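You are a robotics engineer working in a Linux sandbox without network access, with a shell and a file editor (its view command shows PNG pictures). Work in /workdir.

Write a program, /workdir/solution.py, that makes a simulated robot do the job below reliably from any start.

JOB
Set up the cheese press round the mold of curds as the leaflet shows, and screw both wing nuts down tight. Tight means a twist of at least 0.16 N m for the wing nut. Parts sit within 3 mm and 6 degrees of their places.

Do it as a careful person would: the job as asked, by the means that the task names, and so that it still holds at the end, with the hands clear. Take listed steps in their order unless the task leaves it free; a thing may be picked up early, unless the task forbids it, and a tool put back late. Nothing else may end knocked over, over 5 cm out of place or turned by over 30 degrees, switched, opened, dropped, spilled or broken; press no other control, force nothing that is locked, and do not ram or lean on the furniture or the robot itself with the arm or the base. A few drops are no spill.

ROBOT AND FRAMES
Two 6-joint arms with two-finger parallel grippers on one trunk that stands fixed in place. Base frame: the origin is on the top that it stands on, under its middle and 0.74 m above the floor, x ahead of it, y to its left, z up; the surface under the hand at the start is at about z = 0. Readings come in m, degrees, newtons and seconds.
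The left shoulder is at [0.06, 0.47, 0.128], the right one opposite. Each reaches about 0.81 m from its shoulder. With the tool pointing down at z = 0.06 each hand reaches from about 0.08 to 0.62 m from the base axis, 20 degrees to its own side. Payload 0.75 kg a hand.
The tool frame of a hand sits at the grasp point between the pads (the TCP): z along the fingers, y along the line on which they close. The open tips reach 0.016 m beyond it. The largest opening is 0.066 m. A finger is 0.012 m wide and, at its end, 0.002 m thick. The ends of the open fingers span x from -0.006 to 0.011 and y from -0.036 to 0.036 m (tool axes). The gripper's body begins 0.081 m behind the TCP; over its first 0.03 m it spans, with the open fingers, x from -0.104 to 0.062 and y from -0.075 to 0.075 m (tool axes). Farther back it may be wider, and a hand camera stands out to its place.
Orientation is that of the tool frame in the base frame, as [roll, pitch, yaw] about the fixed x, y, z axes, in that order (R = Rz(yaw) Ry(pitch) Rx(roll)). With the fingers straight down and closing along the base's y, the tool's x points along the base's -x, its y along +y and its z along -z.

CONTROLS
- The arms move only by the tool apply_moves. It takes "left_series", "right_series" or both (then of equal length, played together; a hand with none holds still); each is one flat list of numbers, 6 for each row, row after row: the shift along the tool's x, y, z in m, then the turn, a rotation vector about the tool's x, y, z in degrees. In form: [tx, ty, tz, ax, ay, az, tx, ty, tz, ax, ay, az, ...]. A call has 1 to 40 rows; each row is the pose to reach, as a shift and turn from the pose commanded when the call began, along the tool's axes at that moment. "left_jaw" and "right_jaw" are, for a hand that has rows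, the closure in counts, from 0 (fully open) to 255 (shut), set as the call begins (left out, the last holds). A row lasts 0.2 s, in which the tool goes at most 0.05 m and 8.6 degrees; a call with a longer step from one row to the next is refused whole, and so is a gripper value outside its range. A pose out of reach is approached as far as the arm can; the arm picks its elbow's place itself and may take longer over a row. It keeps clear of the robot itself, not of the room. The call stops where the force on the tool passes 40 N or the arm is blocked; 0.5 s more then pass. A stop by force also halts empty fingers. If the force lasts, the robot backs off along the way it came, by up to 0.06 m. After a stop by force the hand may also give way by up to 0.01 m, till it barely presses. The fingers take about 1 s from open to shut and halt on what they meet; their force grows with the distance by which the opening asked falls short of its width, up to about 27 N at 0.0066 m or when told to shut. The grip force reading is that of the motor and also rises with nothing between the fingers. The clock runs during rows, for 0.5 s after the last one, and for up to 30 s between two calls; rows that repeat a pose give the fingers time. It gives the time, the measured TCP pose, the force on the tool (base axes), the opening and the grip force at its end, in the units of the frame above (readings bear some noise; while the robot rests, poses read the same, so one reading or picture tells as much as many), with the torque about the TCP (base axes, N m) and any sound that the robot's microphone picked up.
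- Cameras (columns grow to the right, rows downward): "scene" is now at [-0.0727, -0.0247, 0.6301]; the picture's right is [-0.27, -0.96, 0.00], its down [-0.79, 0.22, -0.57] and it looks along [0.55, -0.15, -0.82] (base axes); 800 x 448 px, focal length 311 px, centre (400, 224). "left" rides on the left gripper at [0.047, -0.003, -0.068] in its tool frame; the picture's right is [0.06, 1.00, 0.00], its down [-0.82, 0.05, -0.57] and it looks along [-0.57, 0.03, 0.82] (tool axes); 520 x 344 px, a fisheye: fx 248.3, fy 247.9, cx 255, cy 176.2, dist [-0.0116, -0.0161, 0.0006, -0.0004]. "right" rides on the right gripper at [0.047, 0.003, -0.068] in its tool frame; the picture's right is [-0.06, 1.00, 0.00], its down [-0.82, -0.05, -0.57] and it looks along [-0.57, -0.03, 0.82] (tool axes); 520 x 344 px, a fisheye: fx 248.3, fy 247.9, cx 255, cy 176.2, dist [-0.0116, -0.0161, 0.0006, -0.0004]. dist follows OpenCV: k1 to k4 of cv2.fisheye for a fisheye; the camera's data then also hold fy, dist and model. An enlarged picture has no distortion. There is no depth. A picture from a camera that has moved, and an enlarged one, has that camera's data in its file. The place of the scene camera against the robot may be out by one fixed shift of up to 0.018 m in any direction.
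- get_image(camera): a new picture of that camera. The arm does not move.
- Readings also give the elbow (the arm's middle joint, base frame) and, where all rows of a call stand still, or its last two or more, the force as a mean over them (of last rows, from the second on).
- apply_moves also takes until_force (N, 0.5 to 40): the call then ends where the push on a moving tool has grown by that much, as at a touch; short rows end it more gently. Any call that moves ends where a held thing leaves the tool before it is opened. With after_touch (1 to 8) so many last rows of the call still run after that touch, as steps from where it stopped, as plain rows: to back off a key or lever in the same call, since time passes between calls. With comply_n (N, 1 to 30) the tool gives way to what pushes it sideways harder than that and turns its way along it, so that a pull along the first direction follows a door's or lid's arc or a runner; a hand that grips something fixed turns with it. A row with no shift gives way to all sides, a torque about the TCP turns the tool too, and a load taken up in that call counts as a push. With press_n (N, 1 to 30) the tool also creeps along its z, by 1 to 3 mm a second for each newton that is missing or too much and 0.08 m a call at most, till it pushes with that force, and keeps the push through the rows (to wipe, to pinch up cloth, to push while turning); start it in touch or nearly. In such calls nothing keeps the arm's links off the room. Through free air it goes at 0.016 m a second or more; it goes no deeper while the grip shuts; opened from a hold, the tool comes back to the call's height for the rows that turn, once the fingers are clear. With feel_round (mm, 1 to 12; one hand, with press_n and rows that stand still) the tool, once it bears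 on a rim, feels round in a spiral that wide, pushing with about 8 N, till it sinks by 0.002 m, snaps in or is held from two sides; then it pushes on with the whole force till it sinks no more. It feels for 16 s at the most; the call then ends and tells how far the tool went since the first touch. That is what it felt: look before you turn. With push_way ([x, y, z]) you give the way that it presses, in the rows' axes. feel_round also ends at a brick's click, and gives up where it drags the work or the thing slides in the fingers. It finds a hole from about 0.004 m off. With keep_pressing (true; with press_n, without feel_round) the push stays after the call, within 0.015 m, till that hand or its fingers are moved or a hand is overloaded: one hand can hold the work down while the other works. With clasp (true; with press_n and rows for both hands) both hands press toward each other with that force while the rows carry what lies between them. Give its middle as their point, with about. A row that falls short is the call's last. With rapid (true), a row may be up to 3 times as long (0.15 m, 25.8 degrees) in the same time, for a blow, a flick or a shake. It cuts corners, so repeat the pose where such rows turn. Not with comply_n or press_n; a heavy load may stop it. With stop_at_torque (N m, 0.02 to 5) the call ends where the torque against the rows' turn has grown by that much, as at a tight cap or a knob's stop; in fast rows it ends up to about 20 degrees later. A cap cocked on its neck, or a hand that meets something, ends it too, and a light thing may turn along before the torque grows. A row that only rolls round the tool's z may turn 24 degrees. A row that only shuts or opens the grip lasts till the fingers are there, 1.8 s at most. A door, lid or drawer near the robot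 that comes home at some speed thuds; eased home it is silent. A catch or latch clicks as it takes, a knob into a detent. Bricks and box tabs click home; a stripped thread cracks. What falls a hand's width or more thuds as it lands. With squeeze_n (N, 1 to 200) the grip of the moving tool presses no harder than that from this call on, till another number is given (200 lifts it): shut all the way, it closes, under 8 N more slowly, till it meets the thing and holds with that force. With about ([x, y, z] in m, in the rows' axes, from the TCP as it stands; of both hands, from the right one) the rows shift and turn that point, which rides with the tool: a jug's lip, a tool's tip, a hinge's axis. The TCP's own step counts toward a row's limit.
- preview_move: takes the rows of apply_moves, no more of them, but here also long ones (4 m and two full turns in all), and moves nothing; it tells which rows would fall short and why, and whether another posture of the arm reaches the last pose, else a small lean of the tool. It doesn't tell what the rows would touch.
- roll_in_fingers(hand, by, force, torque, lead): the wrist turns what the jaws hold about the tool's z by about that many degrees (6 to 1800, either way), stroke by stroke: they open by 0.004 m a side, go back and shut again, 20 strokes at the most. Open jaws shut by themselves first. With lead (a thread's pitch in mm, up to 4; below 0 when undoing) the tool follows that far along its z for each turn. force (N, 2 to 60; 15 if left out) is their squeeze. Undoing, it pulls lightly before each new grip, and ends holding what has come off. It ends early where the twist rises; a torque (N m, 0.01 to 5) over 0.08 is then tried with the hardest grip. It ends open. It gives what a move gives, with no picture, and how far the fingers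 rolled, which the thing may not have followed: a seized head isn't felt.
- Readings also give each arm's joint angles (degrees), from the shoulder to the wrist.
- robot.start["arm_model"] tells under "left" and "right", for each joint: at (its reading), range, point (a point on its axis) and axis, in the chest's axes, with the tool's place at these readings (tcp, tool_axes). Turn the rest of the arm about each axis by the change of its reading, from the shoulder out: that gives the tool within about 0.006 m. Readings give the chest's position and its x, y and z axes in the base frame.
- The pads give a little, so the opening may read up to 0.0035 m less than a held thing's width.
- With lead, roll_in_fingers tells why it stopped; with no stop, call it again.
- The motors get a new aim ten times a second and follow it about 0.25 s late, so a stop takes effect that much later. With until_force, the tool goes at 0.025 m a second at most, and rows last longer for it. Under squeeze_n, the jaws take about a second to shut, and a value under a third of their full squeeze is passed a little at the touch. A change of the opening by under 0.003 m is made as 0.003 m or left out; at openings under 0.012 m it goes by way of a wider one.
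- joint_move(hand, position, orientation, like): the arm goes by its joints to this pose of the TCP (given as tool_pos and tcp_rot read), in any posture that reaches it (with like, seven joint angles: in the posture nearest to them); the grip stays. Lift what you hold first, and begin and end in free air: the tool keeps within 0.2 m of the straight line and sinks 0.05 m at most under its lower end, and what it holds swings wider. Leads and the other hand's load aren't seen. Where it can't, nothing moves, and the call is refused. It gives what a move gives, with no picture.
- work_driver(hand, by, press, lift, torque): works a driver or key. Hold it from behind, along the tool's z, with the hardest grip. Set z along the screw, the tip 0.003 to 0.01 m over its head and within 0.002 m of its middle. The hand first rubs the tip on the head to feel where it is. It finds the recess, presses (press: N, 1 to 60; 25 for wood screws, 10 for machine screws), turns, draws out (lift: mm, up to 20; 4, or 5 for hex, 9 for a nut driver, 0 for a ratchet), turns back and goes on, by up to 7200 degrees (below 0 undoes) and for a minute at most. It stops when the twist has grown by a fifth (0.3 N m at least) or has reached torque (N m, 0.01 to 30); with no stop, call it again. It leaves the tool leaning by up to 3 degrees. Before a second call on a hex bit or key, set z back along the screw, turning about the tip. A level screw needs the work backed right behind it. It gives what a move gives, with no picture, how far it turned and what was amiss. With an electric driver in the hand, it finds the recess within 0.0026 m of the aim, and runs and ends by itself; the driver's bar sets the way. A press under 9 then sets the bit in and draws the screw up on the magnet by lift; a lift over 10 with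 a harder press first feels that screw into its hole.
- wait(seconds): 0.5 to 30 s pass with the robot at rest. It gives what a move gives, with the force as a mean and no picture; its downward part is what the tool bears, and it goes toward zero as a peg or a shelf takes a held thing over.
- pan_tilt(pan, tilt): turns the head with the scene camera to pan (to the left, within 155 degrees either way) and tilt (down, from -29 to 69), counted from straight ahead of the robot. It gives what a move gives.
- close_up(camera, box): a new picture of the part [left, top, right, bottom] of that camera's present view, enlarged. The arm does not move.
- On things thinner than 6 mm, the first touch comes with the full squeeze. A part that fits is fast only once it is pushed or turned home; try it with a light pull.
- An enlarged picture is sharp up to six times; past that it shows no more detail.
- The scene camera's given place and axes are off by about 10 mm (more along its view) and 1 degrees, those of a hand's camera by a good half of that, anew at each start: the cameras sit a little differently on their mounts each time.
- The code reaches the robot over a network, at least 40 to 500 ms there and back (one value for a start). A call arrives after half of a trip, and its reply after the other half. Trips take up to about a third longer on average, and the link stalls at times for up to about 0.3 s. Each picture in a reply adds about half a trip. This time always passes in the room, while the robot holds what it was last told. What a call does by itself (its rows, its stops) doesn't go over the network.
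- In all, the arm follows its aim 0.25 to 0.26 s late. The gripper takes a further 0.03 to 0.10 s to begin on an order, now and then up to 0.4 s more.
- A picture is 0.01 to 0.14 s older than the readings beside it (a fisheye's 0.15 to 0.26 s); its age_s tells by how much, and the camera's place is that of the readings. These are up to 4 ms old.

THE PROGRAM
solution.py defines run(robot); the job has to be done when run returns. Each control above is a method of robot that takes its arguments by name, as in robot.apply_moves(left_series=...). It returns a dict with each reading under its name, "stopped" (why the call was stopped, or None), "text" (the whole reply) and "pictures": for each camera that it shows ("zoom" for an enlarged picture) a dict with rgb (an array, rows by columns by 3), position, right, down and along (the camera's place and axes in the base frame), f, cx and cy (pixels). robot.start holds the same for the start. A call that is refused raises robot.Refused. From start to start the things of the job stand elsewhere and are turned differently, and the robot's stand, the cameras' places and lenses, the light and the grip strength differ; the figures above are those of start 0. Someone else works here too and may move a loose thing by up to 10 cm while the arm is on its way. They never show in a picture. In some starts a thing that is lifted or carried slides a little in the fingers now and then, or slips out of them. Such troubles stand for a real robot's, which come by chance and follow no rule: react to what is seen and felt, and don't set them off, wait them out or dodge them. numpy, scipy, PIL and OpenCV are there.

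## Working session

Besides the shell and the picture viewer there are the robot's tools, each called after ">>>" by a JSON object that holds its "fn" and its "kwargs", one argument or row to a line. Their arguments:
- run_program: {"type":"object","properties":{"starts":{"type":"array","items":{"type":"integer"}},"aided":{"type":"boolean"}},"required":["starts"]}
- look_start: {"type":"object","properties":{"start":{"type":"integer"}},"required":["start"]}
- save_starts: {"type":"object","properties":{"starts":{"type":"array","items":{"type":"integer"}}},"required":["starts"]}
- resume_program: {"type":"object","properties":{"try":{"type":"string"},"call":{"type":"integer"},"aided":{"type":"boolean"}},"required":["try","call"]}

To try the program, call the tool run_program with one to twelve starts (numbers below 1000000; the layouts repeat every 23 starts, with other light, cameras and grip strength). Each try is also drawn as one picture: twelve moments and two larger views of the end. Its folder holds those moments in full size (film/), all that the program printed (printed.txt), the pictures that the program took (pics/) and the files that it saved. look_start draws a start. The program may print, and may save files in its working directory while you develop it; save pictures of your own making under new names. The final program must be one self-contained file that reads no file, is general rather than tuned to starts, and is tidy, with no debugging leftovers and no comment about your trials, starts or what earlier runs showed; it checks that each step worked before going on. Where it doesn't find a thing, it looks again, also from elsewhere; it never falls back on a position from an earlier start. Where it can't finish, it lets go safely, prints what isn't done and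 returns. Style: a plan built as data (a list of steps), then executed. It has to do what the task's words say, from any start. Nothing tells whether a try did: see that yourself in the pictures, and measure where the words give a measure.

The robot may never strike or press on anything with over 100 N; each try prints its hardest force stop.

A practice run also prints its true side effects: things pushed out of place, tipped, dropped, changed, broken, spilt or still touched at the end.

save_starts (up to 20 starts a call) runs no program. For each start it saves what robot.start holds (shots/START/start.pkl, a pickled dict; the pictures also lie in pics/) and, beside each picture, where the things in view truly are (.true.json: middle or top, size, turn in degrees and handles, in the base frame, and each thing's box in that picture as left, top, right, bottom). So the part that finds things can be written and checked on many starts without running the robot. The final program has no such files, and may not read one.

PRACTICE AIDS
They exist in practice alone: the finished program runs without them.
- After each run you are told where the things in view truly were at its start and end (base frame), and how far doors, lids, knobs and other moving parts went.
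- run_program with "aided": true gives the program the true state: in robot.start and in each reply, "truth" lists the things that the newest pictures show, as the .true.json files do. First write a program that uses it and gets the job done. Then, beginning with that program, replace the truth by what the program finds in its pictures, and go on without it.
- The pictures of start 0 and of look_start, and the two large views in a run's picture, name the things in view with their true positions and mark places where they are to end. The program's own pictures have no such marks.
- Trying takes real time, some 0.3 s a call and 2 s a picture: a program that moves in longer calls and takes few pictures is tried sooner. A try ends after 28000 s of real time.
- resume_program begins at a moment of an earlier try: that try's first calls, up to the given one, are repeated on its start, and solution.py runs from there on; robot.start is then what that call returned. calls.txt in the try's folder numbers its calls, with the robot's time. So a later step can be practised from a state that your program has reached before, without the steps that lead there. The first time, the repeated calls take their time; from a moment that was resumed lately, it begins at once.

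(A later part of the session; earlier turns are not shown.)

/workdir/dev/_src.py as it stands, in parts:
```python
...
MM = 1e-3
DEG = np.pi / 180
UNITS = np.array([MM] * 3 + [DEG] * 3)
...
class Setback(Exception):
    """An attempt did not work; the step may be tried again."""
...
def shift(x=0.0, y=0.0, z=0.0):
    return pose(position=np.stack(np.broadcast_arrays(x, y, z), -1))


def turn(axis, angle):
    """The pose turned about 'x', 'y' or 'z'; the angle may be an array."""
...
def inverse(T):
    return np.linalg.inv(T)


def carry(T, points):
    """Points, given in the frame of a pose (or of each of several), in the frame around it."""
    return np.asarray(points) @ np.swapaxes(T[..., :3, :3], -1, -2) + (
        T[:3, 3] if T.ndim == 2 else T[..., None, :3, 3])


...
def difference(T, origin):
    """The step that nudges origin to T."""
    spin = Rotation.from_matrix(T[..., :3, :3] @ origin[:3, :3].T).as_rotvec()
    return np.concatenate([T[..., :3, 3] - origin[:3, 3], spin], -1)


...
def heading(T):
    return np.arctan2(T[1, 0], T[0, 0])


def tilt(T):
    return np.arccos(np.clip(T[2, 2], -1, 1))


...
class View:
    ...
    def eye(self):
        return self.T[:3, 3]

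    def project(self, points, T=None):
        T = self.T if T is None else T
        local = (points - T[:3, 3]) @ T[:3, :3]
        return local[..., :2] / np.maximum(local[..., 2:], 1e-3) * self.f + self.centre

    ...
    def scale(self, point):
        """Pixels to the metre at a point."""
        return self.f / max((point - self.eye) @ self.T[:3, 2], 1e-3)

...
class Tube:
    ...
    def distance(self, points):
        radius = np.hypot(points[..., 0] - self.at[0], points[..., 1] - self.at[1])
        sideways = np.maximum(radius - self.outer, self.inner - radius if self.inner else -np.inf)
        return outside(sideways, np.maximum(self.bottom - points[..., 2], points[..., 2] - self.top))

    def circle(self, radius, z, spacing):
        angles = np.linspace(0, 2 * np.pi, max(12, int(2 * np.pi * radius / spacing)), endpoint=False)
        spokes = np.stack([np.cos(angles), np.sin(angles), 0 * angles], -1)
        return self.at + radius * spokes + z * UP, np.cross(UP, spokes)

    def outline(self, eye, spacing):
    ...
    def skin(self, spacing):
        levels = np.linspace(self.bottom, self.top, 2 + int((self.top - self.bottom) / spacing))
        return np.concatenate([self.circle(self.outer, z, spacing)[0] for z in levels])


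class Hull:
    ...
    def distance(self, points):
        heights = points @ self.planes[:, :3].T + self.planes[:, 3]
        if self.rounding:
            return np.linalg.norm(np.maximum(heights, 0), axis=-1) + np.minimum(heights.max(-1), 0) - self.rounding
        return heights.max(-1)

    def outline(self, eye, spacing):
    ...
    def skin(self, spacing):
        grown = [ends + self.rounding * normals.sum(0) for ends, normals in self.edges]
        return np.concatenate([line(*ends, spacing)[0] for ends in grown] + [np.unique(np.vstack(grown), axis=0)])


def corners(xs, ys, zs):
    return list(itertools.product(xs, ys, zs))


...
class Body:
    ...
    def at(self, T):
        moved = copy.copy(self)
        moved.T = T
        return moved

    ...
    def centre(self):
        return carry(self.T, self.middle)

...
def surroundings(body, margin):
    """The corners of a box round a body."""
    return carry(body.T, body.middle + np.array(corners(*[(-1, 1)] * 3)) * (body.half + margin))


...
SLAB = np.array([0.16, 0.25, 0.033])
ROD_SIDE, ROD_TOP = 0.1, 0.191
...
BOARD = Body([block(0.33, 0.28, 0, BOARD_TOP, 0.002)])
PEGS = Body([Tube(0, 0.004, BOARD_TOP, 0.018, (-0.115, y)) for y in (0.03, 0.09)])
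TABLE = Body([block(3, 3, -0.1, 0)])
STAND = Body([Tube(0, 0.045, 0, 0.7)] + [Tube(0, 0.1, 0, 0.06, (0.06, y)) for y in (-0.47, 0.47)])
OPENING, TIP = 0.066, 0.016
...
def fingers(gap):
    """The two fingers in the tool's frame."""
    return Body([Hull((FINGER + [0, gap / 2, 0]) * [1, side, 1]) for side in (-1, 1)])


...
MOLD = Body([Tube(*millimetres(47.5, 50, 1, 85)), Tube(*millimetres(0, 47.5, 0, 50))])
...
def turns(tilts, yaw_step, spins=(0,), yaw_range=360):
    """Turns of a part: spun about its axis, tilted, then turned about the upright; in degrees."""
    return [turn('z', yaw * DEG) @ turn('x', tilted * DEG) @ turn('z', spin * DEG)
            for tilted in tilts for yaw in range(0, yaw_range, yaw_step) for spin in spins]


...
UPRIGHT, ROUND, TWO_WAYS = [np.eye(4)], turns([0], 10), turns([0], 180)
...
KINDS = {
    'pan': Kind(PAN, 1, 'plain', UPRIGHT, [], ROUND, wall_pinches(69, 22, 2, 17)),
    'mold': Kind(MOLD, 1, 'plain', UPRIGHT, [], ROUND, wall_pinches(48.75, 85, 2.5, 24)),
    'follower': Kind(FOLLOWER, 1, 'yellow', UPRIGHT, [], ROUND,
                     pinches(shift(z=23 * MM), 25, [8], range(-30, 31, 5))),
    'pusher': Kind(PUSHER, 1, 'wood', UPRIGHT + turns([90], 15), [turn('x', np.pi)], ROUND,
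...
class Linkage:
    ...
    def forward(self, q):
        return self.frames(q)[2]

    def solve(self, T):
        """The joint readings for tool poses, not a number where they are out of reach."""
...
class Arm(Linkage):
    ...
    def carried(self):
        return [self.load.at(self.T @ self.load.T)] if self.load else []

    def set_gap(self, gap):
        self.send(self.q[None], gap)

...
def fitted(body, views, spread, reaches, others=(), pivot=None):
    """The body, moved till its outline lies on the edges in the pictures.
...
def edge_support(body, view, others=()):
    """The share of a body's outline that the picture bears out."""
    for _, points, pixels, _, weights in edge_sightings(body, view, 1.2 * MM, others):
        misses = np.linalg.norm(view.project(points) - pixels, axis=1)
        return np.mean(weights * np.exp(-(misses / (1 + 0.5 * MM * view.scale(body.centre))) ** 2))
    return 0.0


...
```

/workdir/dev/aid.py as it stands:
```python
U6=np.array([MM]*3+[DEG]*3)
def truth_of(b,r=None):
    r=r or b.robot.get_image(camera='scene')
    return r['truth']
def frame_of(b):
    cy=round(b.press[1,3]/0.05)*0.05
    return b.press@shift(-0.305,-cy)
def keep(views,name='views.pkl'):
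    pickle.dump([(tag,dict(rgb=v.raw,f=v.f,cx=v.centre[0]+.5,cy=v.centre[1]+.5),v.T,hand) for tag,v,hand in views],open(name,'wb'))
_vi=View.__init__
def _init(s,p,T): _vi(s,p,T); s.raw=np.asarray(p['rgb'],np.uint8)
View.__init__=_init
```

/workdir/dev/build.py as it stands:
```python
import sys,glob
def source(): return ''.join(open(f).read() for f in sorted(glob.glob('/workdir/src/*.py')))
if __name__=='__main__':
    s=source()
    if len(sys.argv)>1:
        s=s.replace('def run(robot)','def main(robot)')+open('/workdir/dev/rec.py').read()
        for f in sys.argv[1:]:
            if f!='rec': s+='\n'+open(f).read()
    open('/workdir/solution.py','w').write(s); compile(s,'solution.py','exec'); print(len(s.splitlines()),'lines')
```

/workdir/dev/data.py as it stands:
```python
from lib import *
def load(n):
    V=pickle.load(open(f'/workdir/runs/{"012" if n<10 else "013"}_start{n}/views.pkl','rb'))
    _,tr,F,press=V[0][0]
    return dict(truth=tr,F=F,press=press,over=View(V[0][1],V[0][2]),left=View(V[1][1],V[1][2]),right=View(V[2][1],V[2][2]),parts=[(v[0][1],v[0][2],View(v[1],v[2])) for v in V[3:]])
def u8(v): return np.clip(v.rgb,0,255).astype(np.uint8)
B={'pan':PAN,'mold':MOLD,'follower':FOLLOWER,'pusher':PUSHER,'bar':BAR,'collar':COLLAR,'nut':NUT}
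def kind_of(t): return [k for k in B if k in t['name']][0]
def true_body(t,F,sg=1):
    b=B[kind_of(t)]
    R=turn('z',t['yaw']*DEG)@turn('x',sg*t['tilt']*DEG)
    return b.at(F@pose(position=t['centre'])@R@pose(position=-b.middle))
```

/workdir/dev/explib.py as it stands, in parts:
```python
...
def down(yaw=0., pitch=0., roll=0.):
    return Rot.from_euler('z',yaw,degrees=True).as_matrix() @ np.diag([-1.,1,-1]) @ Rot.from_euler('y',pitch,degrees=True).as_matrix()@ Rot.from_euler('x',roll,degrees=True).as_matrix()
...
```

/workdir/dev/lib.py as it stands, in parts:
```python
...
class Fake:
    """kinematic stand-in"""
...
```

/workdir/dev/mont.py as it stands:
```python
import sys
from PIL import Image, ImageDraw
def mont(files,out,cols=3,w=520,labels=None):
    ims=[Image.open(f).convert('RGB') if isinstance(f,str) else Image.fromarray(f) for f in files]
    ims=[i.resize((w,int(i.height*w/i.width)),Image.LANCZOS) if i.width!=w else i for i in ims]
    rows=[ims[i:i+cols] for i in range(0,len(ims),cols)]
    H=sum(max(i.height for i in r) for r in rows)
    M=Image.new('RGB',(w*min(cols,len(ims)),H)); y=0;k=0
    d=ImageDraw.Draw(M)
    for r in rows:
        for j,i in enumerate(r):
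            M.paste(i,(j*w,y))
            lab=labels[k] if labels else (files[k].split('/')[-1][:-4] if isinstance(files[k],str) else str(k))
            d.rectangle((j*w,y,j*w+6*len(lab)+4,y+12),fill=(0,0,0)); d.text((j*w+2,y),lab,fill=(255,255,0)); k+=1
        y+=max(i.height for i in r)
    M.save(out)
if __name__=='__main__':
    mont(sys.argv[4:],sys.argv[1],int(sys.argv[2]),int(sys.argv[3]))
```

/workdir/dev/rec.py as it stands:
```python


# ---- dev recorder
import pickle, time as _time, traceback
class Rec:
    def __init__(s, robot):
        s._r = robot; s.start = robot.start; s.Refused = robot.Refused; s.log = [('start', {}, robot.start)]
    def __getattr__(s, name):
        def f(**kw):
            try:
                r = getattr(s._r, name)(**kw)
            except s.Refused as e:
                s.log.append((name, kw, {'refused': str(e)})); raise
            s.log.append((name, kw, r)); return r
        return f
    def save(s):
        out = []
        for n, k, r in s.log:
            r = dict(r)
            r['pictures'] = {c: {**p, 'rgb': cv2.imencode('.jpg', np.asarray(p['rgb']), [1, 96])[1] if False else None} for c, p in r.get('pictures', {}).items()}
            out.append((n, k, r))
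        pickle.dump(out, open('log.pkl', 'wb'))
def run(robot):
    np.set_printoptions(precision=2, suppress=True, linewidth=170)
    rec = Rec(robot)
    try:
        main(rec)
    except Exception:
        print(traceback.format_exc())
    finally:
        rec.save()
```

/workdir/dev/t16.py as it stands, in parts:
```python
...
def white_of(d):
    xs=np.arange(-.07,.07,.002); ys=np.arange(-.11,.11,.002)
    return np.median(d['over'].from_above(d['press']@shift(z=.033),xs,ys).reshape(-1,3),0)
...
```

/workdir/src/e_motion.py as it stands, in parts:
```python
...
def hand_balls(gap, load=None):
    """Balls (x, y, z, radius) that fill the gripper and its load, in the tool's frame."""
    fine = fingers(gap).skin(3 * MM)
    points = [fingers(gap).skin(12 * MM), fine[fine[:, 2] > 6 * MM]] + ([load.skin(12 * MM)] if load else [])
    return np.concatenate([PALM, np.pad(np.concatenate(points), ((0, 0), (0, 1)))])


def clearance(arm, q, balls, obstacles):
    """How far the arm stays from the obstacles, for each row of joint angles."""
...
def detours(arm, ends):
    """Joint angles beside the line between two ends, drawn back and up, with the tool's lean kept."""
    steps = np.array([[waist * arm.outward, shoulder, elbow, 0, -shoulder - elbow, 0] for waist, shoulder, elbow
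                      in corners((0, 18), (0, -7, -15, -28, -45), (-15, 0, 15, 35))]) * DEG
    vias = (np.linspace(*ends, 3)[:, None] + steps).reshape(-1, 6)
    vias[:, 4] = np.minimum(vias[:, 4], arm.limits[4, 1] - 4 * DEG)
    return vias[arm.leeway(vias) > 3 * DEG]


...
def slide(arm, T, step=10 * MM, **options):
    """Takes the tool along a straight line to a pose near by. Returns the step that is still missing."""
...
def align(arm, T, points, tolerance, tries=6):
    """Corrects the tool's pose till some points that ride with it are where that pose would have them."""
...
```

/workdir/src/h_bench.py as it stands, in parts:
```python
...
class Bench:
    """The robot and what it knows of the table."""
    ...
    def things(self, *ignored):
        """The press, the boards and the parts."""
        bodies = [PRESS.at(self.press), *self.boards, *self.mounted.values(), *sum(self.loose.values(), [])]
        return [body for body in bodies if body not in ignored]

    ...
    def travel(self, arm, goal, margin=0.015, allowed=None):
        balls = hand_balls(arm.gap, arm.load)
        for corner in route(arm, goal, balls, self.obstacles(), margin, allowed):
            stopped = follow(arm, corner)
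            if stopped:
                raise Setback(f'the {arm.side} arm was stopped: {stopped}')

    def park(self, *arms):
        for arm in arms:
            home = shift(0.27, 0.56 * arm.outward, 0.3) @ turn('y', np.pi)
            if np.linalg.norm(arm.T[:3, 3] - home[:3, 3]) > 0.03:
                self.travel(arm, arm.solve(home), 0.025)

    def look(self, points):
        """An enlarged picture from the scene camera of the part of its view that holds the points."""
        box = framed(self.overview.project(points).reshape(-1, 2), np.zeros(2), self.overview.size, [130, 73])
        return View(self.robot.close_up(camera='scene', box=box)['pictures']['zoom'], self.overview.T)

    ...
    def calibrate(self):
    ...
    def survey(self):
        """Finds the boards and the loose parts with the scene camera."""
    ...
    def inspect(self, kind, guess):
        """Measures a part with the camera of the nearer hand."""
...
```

```bash
cd /workdir; python3 - <<'E'
def sub(f,a,b,n=1):
    s=open(f).read(); assert a in s,(f,a); open(f,'w').write(s.replace(a,b,n))
sub('dev/aid.py','def _init(s,p,T): _vi(s,p,T);','def _init(s,p,T,*a): _vi(s,p,T,*a);')
sub('src/e_motion.py','''    """Joint angles beside the line between two ends, drawn back and up, with the tool's lean kept."""
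''','''    """Joint angles beside the line between two ends, drawn back and up, with the tool's lean kept."""
    lifts = shift(*np.transpose(corners((0, -0.08, -0.15), [0], (0.02, 0.06, 0.11, 0.17))))
''')
sub('src/e_motion.py','''    return vias[arm.leeway(vias) > 3 * DEG]''','''    vias = np.concatenate([vias, arm.solve(lifts[:, None] @ arm.forward(ends)).reshape(-1, 6)])
    return vias[arm.leeway(vias) > 3 * DEG]''')
E
cat > src/i_handle.py <<'E'


# ---------------------------------------------------------------- choosing grips

STANDOFF = 0.04
Move = collections.namedtuple('Move', 'cost arm grip body goal rise')


def strain(arm, tools, rise):
    """The cost of tool poses that are come to from a rise above: it grows with the lean and near the limits."""
    leeway = np.minimum(arm.leeway(arm.solve(tools)), arm.leeway(arm.solve(shift(z=rise) @ tools)))
    lean = np.arccos(np.clip(-tools[..., 2, 2], -1, 1))
    cost = (lean / (40 * DEG)) ** 2 + np.maximum(1 - leeway / (20 * DEG), 0) ** 2
    return np.where((leeway > 5 * DEG) & (lean < 62 * DEG), cost, np.inf)


def crowding(arm, tools, rise, grip, floors, obstacles):
    """The cost of having the open hand near other things at these tool poses and on the way down to them."""
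    balls = hand_balls(grip.opening)
    balls[:, 3] += 4 * MM * (balls[:, 3] > 0)
    q = arm.solve(shift(z=np.array([0, 0.1, 0.3, 0.6, 1]) * rise)[:, None] @ tools)
    below, beside = clearance(arm, q[0], balls, floors), clearance(arm, q, balls, obstacles).min(0)
    cost = np.exp(-below / (1.5 * MM)) + 4 * np.exp(-beside / (4 * MM))
    return np.where((below > 0.8 * MM) & (beside > 1.5 * MM), cost, np.inf)


def best_move(bench, kind, grips, body, goals, rise):
    """The arm and the grip that best take a part to one of the goals, or None."""
    floors = [TABLE, *(board for board in bench.boards if board.solids is BOARD.solids)]
    obstacles = [thing for thing in bench.obstacles(body) if thing not in floors]
    ends = [(body.T @ np.array(kind.symmetries), STANDOFF), (np.array(goals), rise)]
    holds = np.array([grip.T for grip in grips])[:, None]
    options, best = [], Move(np.inf, *[None] * 5)
    for arm in bench.arms:
        strains = [strain(arm, poses @ holds, height) for poses, height in ends]
        options += [(grip.cost + a.min() + b.min(), arm, grip, (a, b)) for grip, a, b in zip(grips, *strains)]
    for least, arm, grip, strains in sorted(options, key=lambda option: option[0]):
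        if least + 0.4 >= best.cost:
            break
        costs = []
        for (poses, height), cost in zip(ends, strains):
            open_ = np.isfinite(cost)
            cost[open_] += crowding(arm, poses[open_] @ grip.T, height, grip, floors, obstacles)
            costs.append(cost)
            if cost.min() == np.inf:
                break
        else:
            starts, stops = (np.nan_to_num(arm.solve(poses @ grip.T)) for poses, _ in ends)
            total = (grip.cost + costs[0][:, None] + costs[1] + 0.1 * np.linalg.norm(starts[:, None] - stops, axis=-1)
                     + 0.03 * np.linalg.norm(starts - arm.q, axis=-1)[:, None])
            i, j = np.unravel_index(total.argmin(), total.shape)
            if total[i, j] < best.cost:
                best = Move(total[i, j], arm, grip, body.at(ends[0][0][i]), ends[1][0][j], rise)
    return best if best.arm else None


# ---------------------------------------------------------------- taking and putting

def shown(arm, body, spread, reaches, others, pivot=None):
    """A body as the hand's camera shows it now, and how well the picture bears it out."""
    view = arm.look(surroundings(body, 0.01))
    body = fitted(body, [view], spread, reaches, others, pivot)
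    return body, edge_support(body, view, others)


def check_load(bench, arm):
    """Measures how the load sits in the fingers."""
    body, support = shown(arm, arm.carried()[0], [3, 1, 3, 4, 8, 3], (4, 3, 2, 1, 1), bench.things(), arm.T)
    if support < 0.35:
        raise Setback('the part is not seen in the fingers')
    arm.load = body.at(inverse(arm.T) @ body.T)


def level_with(arm):
    """A test that tool poses keep the load within a small tilt of how it is now."""
    up = arm.T[2, :3]
    return lambda tools: tools[..., 2, :3] @ up > np.cos(14 * DEG)


def take(bench, move, guess):
    """Grips a part that has been measured and lifts it."""
    arm, grip, body = move.arm, move.grip, move.body
    tool, tips = body.T @ grip.T, np.array([[0, 0, TIP]])
    bench.park(*(other for other in bench.arms if other is not arm))
    arm.set_gap(grip.opening)
    bench.travel(arm, arm.solve(shift(z=STANDOFF) @ tool))
    for height, tolerance in ((STANDOFF, 3 * MM), (0, 1.3 * MM)):
        align(arm, shift(z=height) @ tool, tips, tolerance)
        seen, support = shown(arm, body, [2, 2, 1, 3, 3, 3], (3, 2, 1), bench.things(guess))
        if support < 0.35 or np.linalg.norm(seen.centre - body.centre) > 3 * MM:
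            slide(arm, shift(z=STANDOFF) @ tool)
            raise Setback('the part has been moved')
    arm.set_gap(0)
    bench.forget(guess)
    arm.load = body.at(inverse(arm.T) @ body.T)
    slide(arm, shift(z=STANDOFF) @ arm.T, 6 * MM)
    if abs(arm.gap - grip.width + 1.5 * MM) > 4.5 * MM:
        raise Setback('the fingers missed the part')
    check_load(bench, arm)


def lower(arm, level):
    """Lowers the load till it rests or has passed a level. Returns how far above that level it is."""
    def height():
        return (arm.T @ arm.load.T)[2, 3] - level

    behind = 0.0
    while height() > -2 * MM and behind < 2.5 * MM:
        step = min(10 * MM, height() + 4 * MM)
        missing = -slide(arm, shift(z=-step) @ arm.T, 3 * MM)[2]
        behind = behind + missing if missing > 1.2 * MM else 0.0
    return height()


def let_go(arm, move):
    """Opens the fingers and lifts the hand clear. Returns the part where it was left."""
    body = arm.carried()[0]
    arm.set_gap(move.grip.opening)
    arm.load = None
    slide(arm, shift(z=max(move.rise, STANDOFF)) @ arm.T)
    return body


def put(bench, move, give):
    """Carries the load over its goal and lowers it there; give is how much higher or lower it may come to rest."""
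    arm = move.arm

    def tool(height):
        return shift(z=height) @ move.goal @ inverse(arm.load.T)

    brimful = arm.load.solids is MOLD.solids
    bench.travel(arm, arm.solve(tool(move.rise)), 0.012, level_with(arm) if brimful else None)
    for attempt in range(5):
        align(arm, tool(move.rise), np.zeros((1, 3)), 3 * MM)
        check_load(bench, arm)
        aside = shift(*bench.chance.normal(0, 0.4 * MM * attempt, 2))
        align(arm, aside @ tool(move.rise - 0.011), surroundings(arm.load, 0)[::2] , 1.0 * MM)
        if lower(arm, move.goal[2, 3] - give) < 2 * give + 2.5 * MM:
            return let_go(arm, move)
    raise Setback('the part does not go into its place')
E
cat >> src/h_bench.py <<'E'

    def forget(self, body):
        self.loose = {name: [other for other in bodies if other is not body] for name, bodies in self.loose.items()}
E
cat > src/k_plan.py <<'E'


# ---------------------------------------------------------------- the steps

Step = collections.namedtuple('Step', 'name kind base height rod give', defaults=(None, 0.0))
STAGE = np.array([0.14, 0.0])


def seat(bench, step):
    """Where a part is to rest, and the rise above it from which it comes down."""
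    base = bench.mounted[step.base] if step.base else BOARD.at(bench.press)
    level = base.T[2, 3] + step.height
    place = base.T if step.rod is None else bench.press @ shift(y=step.rod * ROD_SIDE)
    guide = ROD_TOP if step.rod is not None else max(base.skin(0.02)[:, 2].max(), level + 0.012)
    return shift(*place[:2, 3], level) @ turn('z', heading(bench.press) + np.pi / 2), guide - level + 0.015


def rests(bench, body, attitudes):
    """Poses in which a part may be laid down, at a free spot that both hands reach."""
    poses = []
    for y in (0, -0.04, 0.04, -0.08, 0.08):
        for T in attitudes:
            laid = body.at(shift(*STAGE + [0, y]) @ T @ shift(*-body.middle))
            laid = laid.at(shift(z=-laid.skin(2 * MM)[:, 2].min()) @ laid.T)
            if min(thing.distance(laid.skin(0.01)).min() for thing in (STAND, *bench.things(body))) > 0.012:
                poses.append(laid.T)
        if len(poses) >= len(attitudes):
            break
    return poses


def next_move(bench, step, body):
    """The move that brings a part to its seat, or else the one that lays it down better."""
    kind = KINDS[step.kind]
    goal, rise = seat(bench, step)
    upright = [grip for grip in kind.grips if -grip.T[2, 2] > np.cos((1 if step.kind == 'nut' else 31) * DEG)]
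    move = best_move(bench, kind, upright, body, goal @ np.array(TWO_WAYS if step.kind == 'bar' else ROUND), rise)
    if move:
        return move, True
    for attitudes in (turns([0], 15), turns([90], 180)):
        goals = rests(bench, body, attitudes)
        move = goals and best_move(bench, kind, kind.grips, body, goals, STANDOFF * 0.6)
        if move:
            return move, False
    raise Setback('no grip is free')


def mount(bench, step):
    """Puts one part in its place."""
    kind = KINDS[step.kind]
    guess = bench.loose[step.kind][0]
    for _ in range(5):
        body = bench.inspect(kind, guess)
        bench.forget(guess)
        bench.loose[step.kind].insert(0, body)
        move, final = next_move(bench, step, body)
        take(bench, move, body)
        guess = put(bench, move, step.give if final else 0.0)
        if final:
            bench.mounted[step.name] = guess
            bench.mounted[step.name] = bench.inspect(kind, guess)
            return
        bench.loose[step.kind].insert(0, guess)


PLAN = [
    Step('drip pan', 'pan', None, SLAB[2]),
    Step('mold', 'mold', 'drip pan', 2 * MM),
    Step('follower', 'follower', 'mold', 50 * MM, give=12 * MM),
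    Step('pusher', 'pusher', 'follower', 10 * MM),
    Step('cross bar', 'bar', 'pusher', 50 * MM, 0),
    Step('right collar', 'collar', 'cross bar', 20 * MM, -1),
    Step('left collar', 'collar', 'cross bar', 20 * MM, 1),
    Step('right wing nut', 'nut', 'right collar', 20 * MM, -1, 5 * MM),
    Step('left wing nut', 'nut', 'left collar', 20 * MM, 1, 5 * MM),
]
E
cat > dev/trace.py <<'E'

# ---- dev tracing
import os
_T=dict(n=0,views=[],b=None,F=None)
def _calls(): return len(_T['b'].robot.log)-1 if _T['b'] else 0
def _say(*a): print(f'[{_calls()}]',*a,flush=True)
def _kind(body): return next((k for k,v in KINDS.items() if v.shape.solids is body.solids),'?')
def _truth(body):
    for n,k,r in _T['b'].robot.log[::-1][:3]:
        if r.get('truth'):
            c=[carry(frame_of(_T['b']),t['centre'])-body.centre for t in r['truth'] if _kind(body) in t['name']]
            if c: return 'err '+str(-min(c,key=np.linalg.norm)/MM)
    return ''
def _pic(tag,view,bodies,others=()):
    im=view.raw.copy()
    for b,col in [(b,(0,255,0)) for b in bodies]:
        P,_=b.outline(view.eye,7/view.scale(b.centre),[o for o in (*others,*view.screens) if o.solids is not b.solids])
        for u in view.project(P):
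            if abs(u).max()<5000: cv2.circle(im,tuple(np.round(u*16).astype(int).tolist()),14,col,-1,cv2.LINE_AA,4)
    _T['n']+=1; cv2.imwrite(f"v{_T['n']:03d}_{_calls()}_{tag}.jpg",im[...,::-1])
def _pk(b): return (_kind(b) if _kind(b)!='?' else next((k for k in('PRESS','BOARD','PEGS') if globals()[k].solids is b.solids),'fingers'),b.T,b.half)
def _keep(tag,views,body,others,**k):
    _T['views'].append(dict(tag=tag,call=_calls(),body=_pk(body),others=[_pk(o) for o in others],truth=_T['b'].robot.log[-1][2].get('truth'),F=frame_of(_T['b']),
        views=[(dict(jpg=cv2.imencode('.jpg',v.raw,[1,97])[1],f=v.f,cx=v.centre[0]+.5,cy=v.centre[1]+.5),v.T,[_pk(o) for o in v.screens]) for v in views],**k))
def _wrap(holder,name):
    def deco(f):
        old=holder[name] if isinstance(holder,dict) else getattr(holder,name)
        new=lambda *a,**k:f(old,*a,**k)
        holder.__setitem__(name,new) if isinstance(holder,dict) else setattr(holder,name,new)
    return deco
G=globals()
@_wrap(Bench,'__init__')
def _(old,s,r): _T['b']=s; old(s,r)
@_wrap(Arm,'look')
def _(old,s,p): _T['view']=old(s,p); return _T['view']
@_wrap(Setback,'__init__')
def _(old,s,*a): old(s,*a); _say('SETBACK',*a)
@_wrap(Bench,'survey')
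def _(old,s,*a,**k):
    t=_time.process_time(); r=old(s,*a,**k); _say('survey',round(_time.process_time()-t),'s',{k:[(b.centre/MM).round().astype(int).tolist() for b in v] for k,v in s.loose.items() if v}); return r
@_wrap(G,'recognised')
def _(old,kind,views,guess,others):
    s,b=old(kind,views,guess,others); _say(' seen',_kind(b),f'{s:.2f}',b.centre/MM,f'tilt {tilt(b.T)/DEG:.1f} roll {np.arcsin(b.T[2,0])/DEG:.0f}',_truth(b))
    for v in views: _pic('seen_'+_kind(b),v,[b],others)
    _keep('seen',views,guess,others,result=b.T); return s,b
@_wrap(G,'shown')
def _(old,arm,body,spread,reaches,others,pivot=None):
    b,s=old(arm,body,spread,reaches,others,pivot); P=arm.T
    _say('  shown',_kind(b),f'{s:.2f}',difference(inverse(P)@b.T@inverse(body.T)@P,np.eye(4))/UNITS,f'gap {arm.gap/MM:.1f}',_truth(b))
    _pic('shown_'+_kind(b),_T['view'],[b],others); _keep('shown',[_T['view']],body,others,result=b.T,tool=P,held=bool(arm.load)); return b,s
@_wrap(G,'best_move')
def _(old,bench,kind,grips,body,goals,rise):
    t=_time.process_time(); m=old(bench,kind,grips,body,goals,rise); t=round(_time.process_time()-t,1)
    if not m: _say(' no move',t); return m
    ln=lambda T:round(np.arccos(-T[2,2])/DEG)
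    _say(' move',m.arm.side,f'cost {m.cost:.2f} width {m.grip.width/MM:.0f} open {m.grip.opening/MM:.0f} gripcost {m.grip.cost} lean',ln(m.body.T@m.grip.T),ln(m.goal@m.grip.T),'to',m.goal[:3,3]/MM,round(tilt(m.goal)/DEG),t,'s'); return m
@_wrap(G,'lower')
def _(old,arm,level,*a):
    p=(arm.T@arm.load.T)[:3,3]; h=old(arm,level,*a); _say('  lowered',p/MM,'->',(arm.T@arm.load.T)[:3,3]/MM,f'left {h/MM:.1f}'); return h
@_wrap(G,'align')
def _(old,arm,T,points,tol,*a):
    c=_calls(); r=old(arm,T,points,tol,*a)
    if _calls()-c>2: _say('  align',_calls()-c,'calls',difference(arm.T,T)/UNITS)
    return r
@_wrap(G,'mount')
def _(old,bench,step,*a,**k):
    _say('STEP',step.name)
    state=dict(calls=_calls(),chance=bench.chance.bit_generator.state,press=bench.press,marble=bench.marble,white=bench.white,over=bench.overview.T,boards=[_pk(b) for b in bench.boards],
        loose={k:[b.T for b in v] for k,v in bench.loose.items()},mounted={k:_pk(b) for k,b in bench.mounted.items()},
        arms=[{k:v for k,v in a.__dict__.items() if k in('shoulder','offsets','mount','given_mount','play')} for a in bench.arms])
    _T.setdefault('states',{})[step.name]=state
    return old(bench,step,*a,**k)
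@_wrap(Rec,'save')
def _(old,s):
    old(s); pickle.dump(_T['views'],open('views.pkl','wb')); pickle.dump(_T.get('states'),open('states.pkl','wb')); print('cpu',round(_time.process_time()))
E
cat > dev/e6.py <<'E'
def main(robot):
    b=Bench(robot); b.calibrate(); b.survey()
    for step in PLAN: mount(b,step)
    b.park(*b.arms)
E
python3 dev/build.py dev/aid.py dev/trace.py dev/e6.py
cd dev; cat > t21.py <<'E'
# offline planning test: which moves would be made
from data import *
from t16 import white_of
import os
def bench_for(n):
    d=load(n); b=Bench(Fake(n)); b.press=d['press']; b.white=white_of(d); b.park=lambda *a:None
    b.look=lambda P: d['left' if P[:,1].mean()>0 else 'right']
    f=f'/tmp/sv{n}.pkl'
    if not os.path.exists(f):
        b.survey(); pickle.dump(([x.T for x in b.boards],{k:[x.T for x in v] for k,v in b.loose.items()}),open(f,'wb'))
    Bs,L=pickle.load(open(f,'rb')); b.boards=[s.at(T) for s,T in zip((BOARD,BOARD,PEGS),Bs)]; b.loose={k:[KINDS[k].shape.at(T) for T in v] for k,v in L.items()}
    for a in b.arms: a.shoulder=d['F']@a.shoulder
    return b,d
if __name__=='__main__':
  for n in map(int,sys.argv[1:]):
    b,d=bench_for(n); out=[]; t0=time.time()
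    ln=lambda T:round(np.arccos(-T[2,2])/DEG)
    for st in PLAN:
        body=b.loose[st.kind][0]; s=st.kind[:3]+':'
        low=min(th.distance(body.skin(.002)).min() for th in (TABLE,*b.boards))
        if low<0: b.forget(body); body=body.at(shift(z=-low)@body.T); b.loose[st.kind].insert(0,body)
        for i in range(4):
            try: m,fin=next_move(b,st,body)
            except Setback: s+='FAIL'; break
            s+=f"{m.arm.side[0].upper()}{ln(m.body.T@m.grip.T)}/{ln(m.goal@m.grip.T)}{'h' if abs(m.grip.width-.013)<1e-4 else ''}({m.cost:.1f})"
            b.forget(body); body=body.at(m.goal)
            if fin: break
            b.loose[st.kind].insert(0,body)
        b.forget(body); b.mounted[st.name]=body.at(seat(b,st)[0]); out.append(s)
    print(n,' '.join(out),round(time.time()-t0),'s',flush=True)
E
python3 t21.py 1 13 & python3 t21.py 4 17; wait
```

```text
1419 lines
4 pan:L1/0(1.4) mol:L1/0(0.2) fol:R0/0(0.3) pus:R0/0(0.4) bar:R10/10(1.1) col:R0/0(1.5) col:R29/30(3.8) nut:R38/52(4.4)R0/0(0.3) nut:R46/45(3.9)L0/0(0.4) 6 s
1 pan:L1/0(1.4) mol:L1/0(0.2) fol:R0/0(0.3) pus:R0/0(0.4) bar:R1/0(0.9) col:R0/0(1.6) col:R15/15(2.8) nut:R1/0h(0.6)R0/0h(0.4)R0/0h(0.4)R0/0h(0.4) nut:R36/52(3.7)L0/0(0.4) 10 s
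13 pan:L1/0(1.3) mol:L1/0(0.2) fol:R0/0(0.3) pus:R0/0(0.3) bar:R1/0(0.9) col:R1/0(1.5) col:R15/15(2.8) nut:R37/52(4.1)R0/0(0.3) nut:R38/52(4.1)L0/0(0.3) 9 s
17 pan:L1/0(1.4) mol:L1/0(0.1) fol:R10/10(0.6) pus:R47/45(3.2)L0/0(0.3) bar:R20/20(1.6) col:R23/22(5.2) col:R21/22(1.3)L0/0(1.4) nut:R0/0(0.8)R0/0(0.7)R0/0(0.7)R0/0(0.7) nut:R52/38(3.9)L0/0(0.3) 13 s
```

```bash
cd /workdir/dev; cat > t22.py <<'E'
from t21 import *
for n in (1,17):
    b,d=bench_for(n); print(b.press[:3,3],[ (x.centre,tilt(x.T)/DEG) for x in b.loose['nut']])
    for st in PLAN[:7]:
        b.mounted[st.name]=KINDS[st.kind].shape.at(seat(b,st)[0]); b.loose[st.kind]=[]
    st=PLAN[7]; body=b.loose['nut'][0]; goal,rise=seat(b,st); kind=KINDS['nut']; print(goal[:3,3],rise)
    ups=[g for g in kind.grips if -g.T[2,2]>.999]
    a=b.arms[1]; print(len(ups),strain(a,goal@np.array(ROUND)@ups[0].T,rise))
    for i in range(2):
        m,fin=next_move(b,st,body); print(m.goal[:3],m.grip.width); b.forget(body); body=body.at(m.goal)
    G=np.array([g.T for g in kind.grips])[:,None]
    for a in b.arms:
        s=strain(a,body.T@np.array(kind.symmetries)@G,.04).min(1); s2=strain(a,np.array(rests(b,body,turns([0],15)))@G,.024).min(1); print(np.isfinite(s).sum(),np.isfinite(s2).sum(),np.isfinite(s+s2).sum())
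E
python3 t22.py
```

```text
[ 0.32 -0.04  0.  ] [(array([ 0.23, -0.34,  0.02]), np.float64(90.75221279920055)), (array([ 0.24, -0.48,  0.02]), np.float64(88.38394357157088))]
[ 0.32 -0.14  0.18] 0.021000000000000005
6 [0.   0.   0.   0.01 0.39  inf  inf 0.14 0.   0.   0.   0.   0.   0.   0.   0.   0.   0.   0.   0.   0.   0.   0.   0.   0.   0.   0.   0.   0.   0.   0.   0.   0.
 0.   0.   0.  ]
[[-1.   -0.    0.    0.14]
 [ 0.   -0.    1.   -0.01]
 [ 0.    1.    0.    0.01]] 0.013000000000000001
[[-1.   -0.    0.    0.14]
 [ 0.   -0.    1.   -0.01]
 [ 0.    1.    0.    0.01]] 0.013000000000000001
130 102 22
126 102 6
[0.29 0.04 0.  ] [(array([ 0.14, -0.17,  0.01]), np.float64(89.59715484824542)), (array([ 0.22, -0.2 ,  0.02]), np.float64(89.00801509474219))]
[ 0.29 -0.06  0.18] 0.021000000000000005
6 [0.   0.   0.   0.   0.07  inf  inf 0.54 0.06 0.   0.   0.   0.   0.   0.   0.   0.   0.   0.   0.   0.   0.   0.   0.   0.   0.   0.   0.   0.   0.   0.   0.   0.
 0.   0.   0.  ]
[[ 1.    0.    0.    0.14]
 [ 0.    0.   -1.    0.01]
 [ 0.    1.    0.    0.01]] 0.042
[[ 1.    0.    0.    0.14]
 [ 0.    0.   -1.    0.01]
 [ 0.    1.    0.    0.01]] 0.042
156 102 6
168 102 36
```

```bash
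cd /workdir; python3 - <<'E'
s=open('src/k_plan.py').read()
a=s.index('def next_move('); b=s.index('def mount(')
s=s[:a]+'''def standing_up(bench, kind, body):
    return best_move(bench, kind, kind.grips, body, rests(bench, body, turns([0], 15)), 0.025)


def laying_down(bench, kind, body):
    """The move that lays a part on its side so that it is best stood up from there."""
    options = []
    for goal in rests(bench, body, turns([90], 45))[:8]:
        first = best_move(bench, kind, kind.grips, body, [goal], 0.025)
        second = first and standing_up(bench.without(body), kind, body.at(goal))
        if second:
            options.append((first.cost + second.cost, first))
    return min(options, key=lambda option: option[0], default=(0, None))[1]


def next_move(bench, step, body):
    """The move that brings a part to its seat, or else the one that lays it down better."""
    kind = KINDS[step.kind]
    goal, rise = seat(bench, step)
    upright = [grip for grip in kind.grips if -grip.T[2, 2] > np.cos((1 if step.kind == 'nut' else 31) * DEG)]
    move = best_move(bench, kind, upright, body, goal @ np.array(TWO_WAYS if step.kind == 'bar' else ROUND), rise)
    if move:
        return move, True
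    move = standing_up(bench, kind, body) or laying_down(bench, kind, body)
    if move:
        return move, False
    raise Setback('no grip is free')


'''+s[b:]
open('src/k_plan.py','w').write(s)
s=open('src/i_handle.py').read()
s=s.replace('''or None."""
''','''or None."""
    if not len(goals):
        return None
''',1)
open('src/i_handle.py','w').write(s)
s=open('src/h_bench.py').read()
s+='''
    def without(self, body):
        bench = copy.copy(self)
        bench.forget(body)
        return bench
'''
open('src/h_bench.py','w').write(s)
E
python3 dev/build.py dev/aid.py dev/trace.py dev/e6.py; cd dev; python3 t21.py 1 & python3 t21.py 17; wait
```

```text
1439 lines
17 pan:L1/0(1.4) mol:L1/0(0.1) fol:R10/10(0.6) pus:R47/45(3.2)L0/0(0.3) bar:R20/20(1.6) col:R23/22(5.2) col:R21/22(1.3)L0/0(1.4) nut:FAIL nut:R52/38(3.9)L0/0(0.3) 18 s
1 pan:L1/0(1.4) mol:L1/0(0.2) fol:R0/0(0.3) pus:R0/0(0.4) bar:R1/0(0.9) col:R0/0(1.6) col:R15/15(2.8) nut:R1/0h(0.6)L38/52(6.3)R0/0(0.4) nut:R36/52(3.7)L0/0(0.4) 18 s
```

>>> {"fn": "run_program", "kwargs": {
  "starts": [4],
  "aided": true
}}

```text
start 4: the program ran to its end; ended at 302 s after 163 calls; force stops 0; side effects: cp mold is still touched; picture: runs/015_start4/film.png
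truly, at the start (base frame, m): drip pan middle [0.183, 0.321, 0.021], turned 6.0 degrees; cheese mold middle [0.473, 0.351, 0.053], turned 65.0 degrees; follower disc middle [0.358, -0.229, 0.026], turned 158.0 degrees; pusher block middle [0.396, -0.43, 0.035], turned 18.0 degrees; cross bar middle [0.455, -0.305, 0.02], turned -90.0 degrees; thrust collar middle [0.251, -0.257, 0.017], turned 81.0 degrees; thrust collar middle [0.17, -0.269, 0.007], turned 28.0 degrees; wing nut middle [0.223, -0.354, 0.019], turned -161.0 degrees; wing nut middle [0.249, -0.44, 0.019], turned -141.0 degrees; cheese press base middle [0.305, 0.0, 0.095], turned -90.0 degrees; blue peg board middle [0.355, -0.305, 0.009], turned -90.0 degrees; cheese press leaflet middle [0.645, 0.0, 0.133], turned -90.0 degrees; blue cutting board middle [0.32, 0.346, 0.005], turned -100.0 degrees
truly, at the end (base frame, m): drip pan middle [0.305, -0.002, 0.044], turned -1.0 degrees; cheese mold middle [0.304, -0.003, 0.095], turned 17.0 degrees; follower disc middle [0.358, -0.229, 0.026], turned 158.0 degrees; pusher block middle [0.396, -0.43, 0.035], turned 18.0 degrees; cross bar middle [0.455, -0.305, 0.02], turned -90.0 degrees; thrust collar middle [0.251, -0.257, 0.017], turned 81.0 degrees; thrust collar middle [0.17, -0.269, 0.007], turned 28.0 degrees; wing nut middle [0.223, -0.354, 0.019], turned -161.0 degrees; wing nut middle [0.249, -0.44, 0.019], turned -141.0 degrees; cheese press base middle [0.305, 0.0, 0.095], turned -90.0 degrees; blue peg board middle [0.355, -0.305, 0.009], turned -90.0 degrees; blue cutting board middle [0.32, 0.346, 0.005], turned -100.0 degrees; cheese press leaflet middle [0.645, 0.0, 0.133], turned -90.0 degrees
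1]
[88]   lowered [302.43   0.92  48.99] -> [302.96   1.51  31.95] left -1.1
[95]  seen pan 0.64 [302.35  -0.57  41.77] tilt 2.0 roll 2 err [ 0.19  0.24 -2.23]
[95] STEP mold
[99]  seen mold 0.78 [471.11 351.09  52.05] tilt 0.5 roll -0 err [-0.13 -0.58 -0.95]
[99]  move left cost 0.15 width 2 open 16 gripcost 0.0 lean 0 0 to [302.48  -0.3   32.78] 0 0.1 s
[102]   shown mold 0.85 [-0.7  -0.15  0.16 -0.31  0.48  0.  ] gap 16.0 err [ 0.08 -0.62 -0.86]
[105]   shown mold 0.81 [-0.13  0.18  0.36 -0.24  0.42  0.01] gap 16.0 err [ 0.01 -0.41 -1.1 ]
[108]   shown mold 0.81 [-0.21 -0.28  0.34  0.72  0.71  0.13] gap 3.2 err [ 0.74 -0.34 -0.67]
[113]   shown mold 0.75 [ 0.39 -0.06  1.88 -0.05 -0.52 -0.33] gap 2.4 err [ 0.3  -0.39 -0.48]
[119]   align 6 calls [ 1.55  0.61 -0.74  0.04  0.13  0.04]
[122]   lowered [303.85   0.39  58.39] -> [304.52  -1.43  37.05] left 4.3
[125]   shown mold 0.73 [-0.06 -0.03  0.1   0.13  0.56  0.05] gap 2.4 err [-0.04 -0.   -0.28]
[131]   align 6 calls [ 1.5  -0.29  1.99 -0.19 -0.43  0.11]
[134]   lowered [305.09  -0.85  61.61] -> [304.25  -1.92  37.18] left 4.4
[137]   shown mold 0.74 [ 0.   -0.01 -0.05  0.04  0.46  0.  ] gap 2.4 err [ 0.42  0.27 -0.43]
[141]   align 4 calls [ 0.05  0.49  0.02  0.   -0.21 -0.1 ]
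[142]   lowered [303.56   0.67  59.44] -> [304.14  -0.97  55.07] left 22.3
[144]   shown mold 0.75 [ 0.01  0.03 -0.07  0.   -0.13  0.  ] gap 2.4 err [-0.14 -0.49  0.35]
[150]   align 6 calls [ 2.14 -0.63 -1.12 -0.12 -0.2   0.1 ]
[153]   lowered [303.87  -2.13  58.3 ] -> [301.65  -2.16  36.89] left 4.1
[156]   shown mold 0.74 [ 0.05  0.01 -0.01 -0.12 -0.05 -0.02] gap 2.4 err [ 0.38 -0.2  -0.71]
[162]   align 6 calls [-0.61 -0.33 -0.8   0.08  0.16 -0.19]
[163]   lowered [300.97  -1.73  58.29] -> [300.42  -2.18  52.37] left 19.6
[163] SETBACK the part does not go into its place
Traceback (most recent call last):
  File "solution.py", line 1341, in run
    main(rec)
    ~~~~^^^^^
  File "solution.py", line 1438, in main
    for step in PLAN: mount(b,step)
                      ~~~~~^^^^^^^^
  File "solution.py", line 1387, in <lambda>
    new=lambda *a,**k:f(old,*a,**k)
                      ~^^^^^^^^^^^^
  File "solution.py", line 1431, in _
    return old(bench,step,*a,**k)
  File "solution.py", line 1296, in mount
    guess = put(bench, move, step.give if final else 0.0)
  File "solution.py", line 1225, in put
    raise Setback('the part does not go into its place')
<run_path>.Setback: the part does not go into its place

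cpu 25
```

```bash
cd /workdir/runs/015_start4; head -20 printed.txt; ls *.jpg | tr '\n' ' '; python3 ../../dev/mont.py ../../pics/m.png 4 450 $(ls v0{01,03,04,05,06,07,08,09,12,13,14,15}*.jpg)
```

```text
[66] survey 11 s {'pan': [[182, 323, 21]], 'mold': [[472, 351, 52]], 'follower': [[355, -229, 25]], 'pusher': [[392, -429, 35]], 'bar': [[451, -304, 20]], 'collar': [[247, -256, 17], [166, -267, 7]], 'nut': [[243, -438, 19], [219, -351, 19]]}
[66] STEP drip pan
[70]  seen pan 0.69 [181.57 322.58  20.75] tilt 0.3 roll -0 err [ 0.42  0.02 -0.25]
[70]  move left cost 1.37 width 2 open 16 gripcost 0.0 lean 0 0 to [302.16   1.19  33.  ] 0 0.9 s
[74]   shown pan 0.57 [-0.22 -0.37  0.05  0.23 -0.22  0.05] gap 16.4 err [ 0.94  0.4  -0.02]
[77]   shown pan 0.60 [-0.21 -0.09  0.26  0.72 -0.11  0.  ] gap 16.4 err [0.57 0.33 0.38]
[80]   shown pan 0.50 [-0.39  0.87  2.12  1.81 -1.19 -0.41] gap 2.0 err [2.39 4.08 1.49]
[84]   shown pan 0.49 [-0.11  0.62  3.76  1.68  0.98 -0.16] gap 2.0 err [ 1.8   3.9  -0.71]
[88]   lowered [302.43   0.92  48.99] -> [302.96   1.51  31.95] left -1.1
[95]  seen pan 0.64 [302.35  -0.57  41.77] tilt 2.0 roll 2 err [ 0.19  0.24 -2.23]
[95] STEP mold
[99]  seen mold 0.78 [471.11 351.09  52.05] tilt 0.5 roll -0 err [-0.13 -0.58 -0.95]
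[99]  move left cost 0.15 width 2 open 16 gripcost 0.0 lean 0 0 to [302.48  -0.3   32.78] 0 0.1 s
[102]   shown mold 0.85 [-0.7  -0.15  0.16 -0.31  0.48  0.  ] gap 16.0 err [ 0.08 -0.62 -0.86]
[105]   shown mold 0.81 [-0.13  0.18  0.36 -0.24  0.42  0.01] gap 16.0 err [ 0.01 -0.41 -1.1 ]
[108]   shown mold 0.81 [-0.21 -0.28  0.34  0.72  0.71  0.13] gap 3.2 err [ 0.74 -0.34 -0.67]
[113]   shown mold 0.75 [ 0.39 -0.06  1.88 -0.05 -0.52 -0.33] gap 2.4 err [ 0.3  -0.39 -0.48]
[119]   align 6 calls [ 1.55  0.61 -0.74  0.04  0.13  0.04]
[122]   lowered [303.85   0.39  58.39] -> [304.52  -1.43  37.05] left 4.3
[125]   shown mold 0.73 [-0.06 -0.03  0.1   0.13  0.56  0.05] gap 2.4 err [-0.04 -0.   -0.28]
v001_70_seen_pan.jpg v002_70_seen_pan.jpg v003_74_shown_pan.jpg v004_77_shown_pan.jpg v005_80_shown_pan.jpg v006_84_shown_pan.jpg v007_95_seen_pan.jpg v008_95_seen_pan.jpg v009_99_seen_mold.jpg v010_99_seen_mold.jpg v011_102_shown_mold.jpg v012_105_shown_mold.jpg v013_108_shown_mold.jpg v014_113_shown_mold.jpg v015_125_shown_mold.jpg v016_137_shown_mold.jpg v017_144_shown_mold.jpg v018_156_shown_mold.jpg 
```

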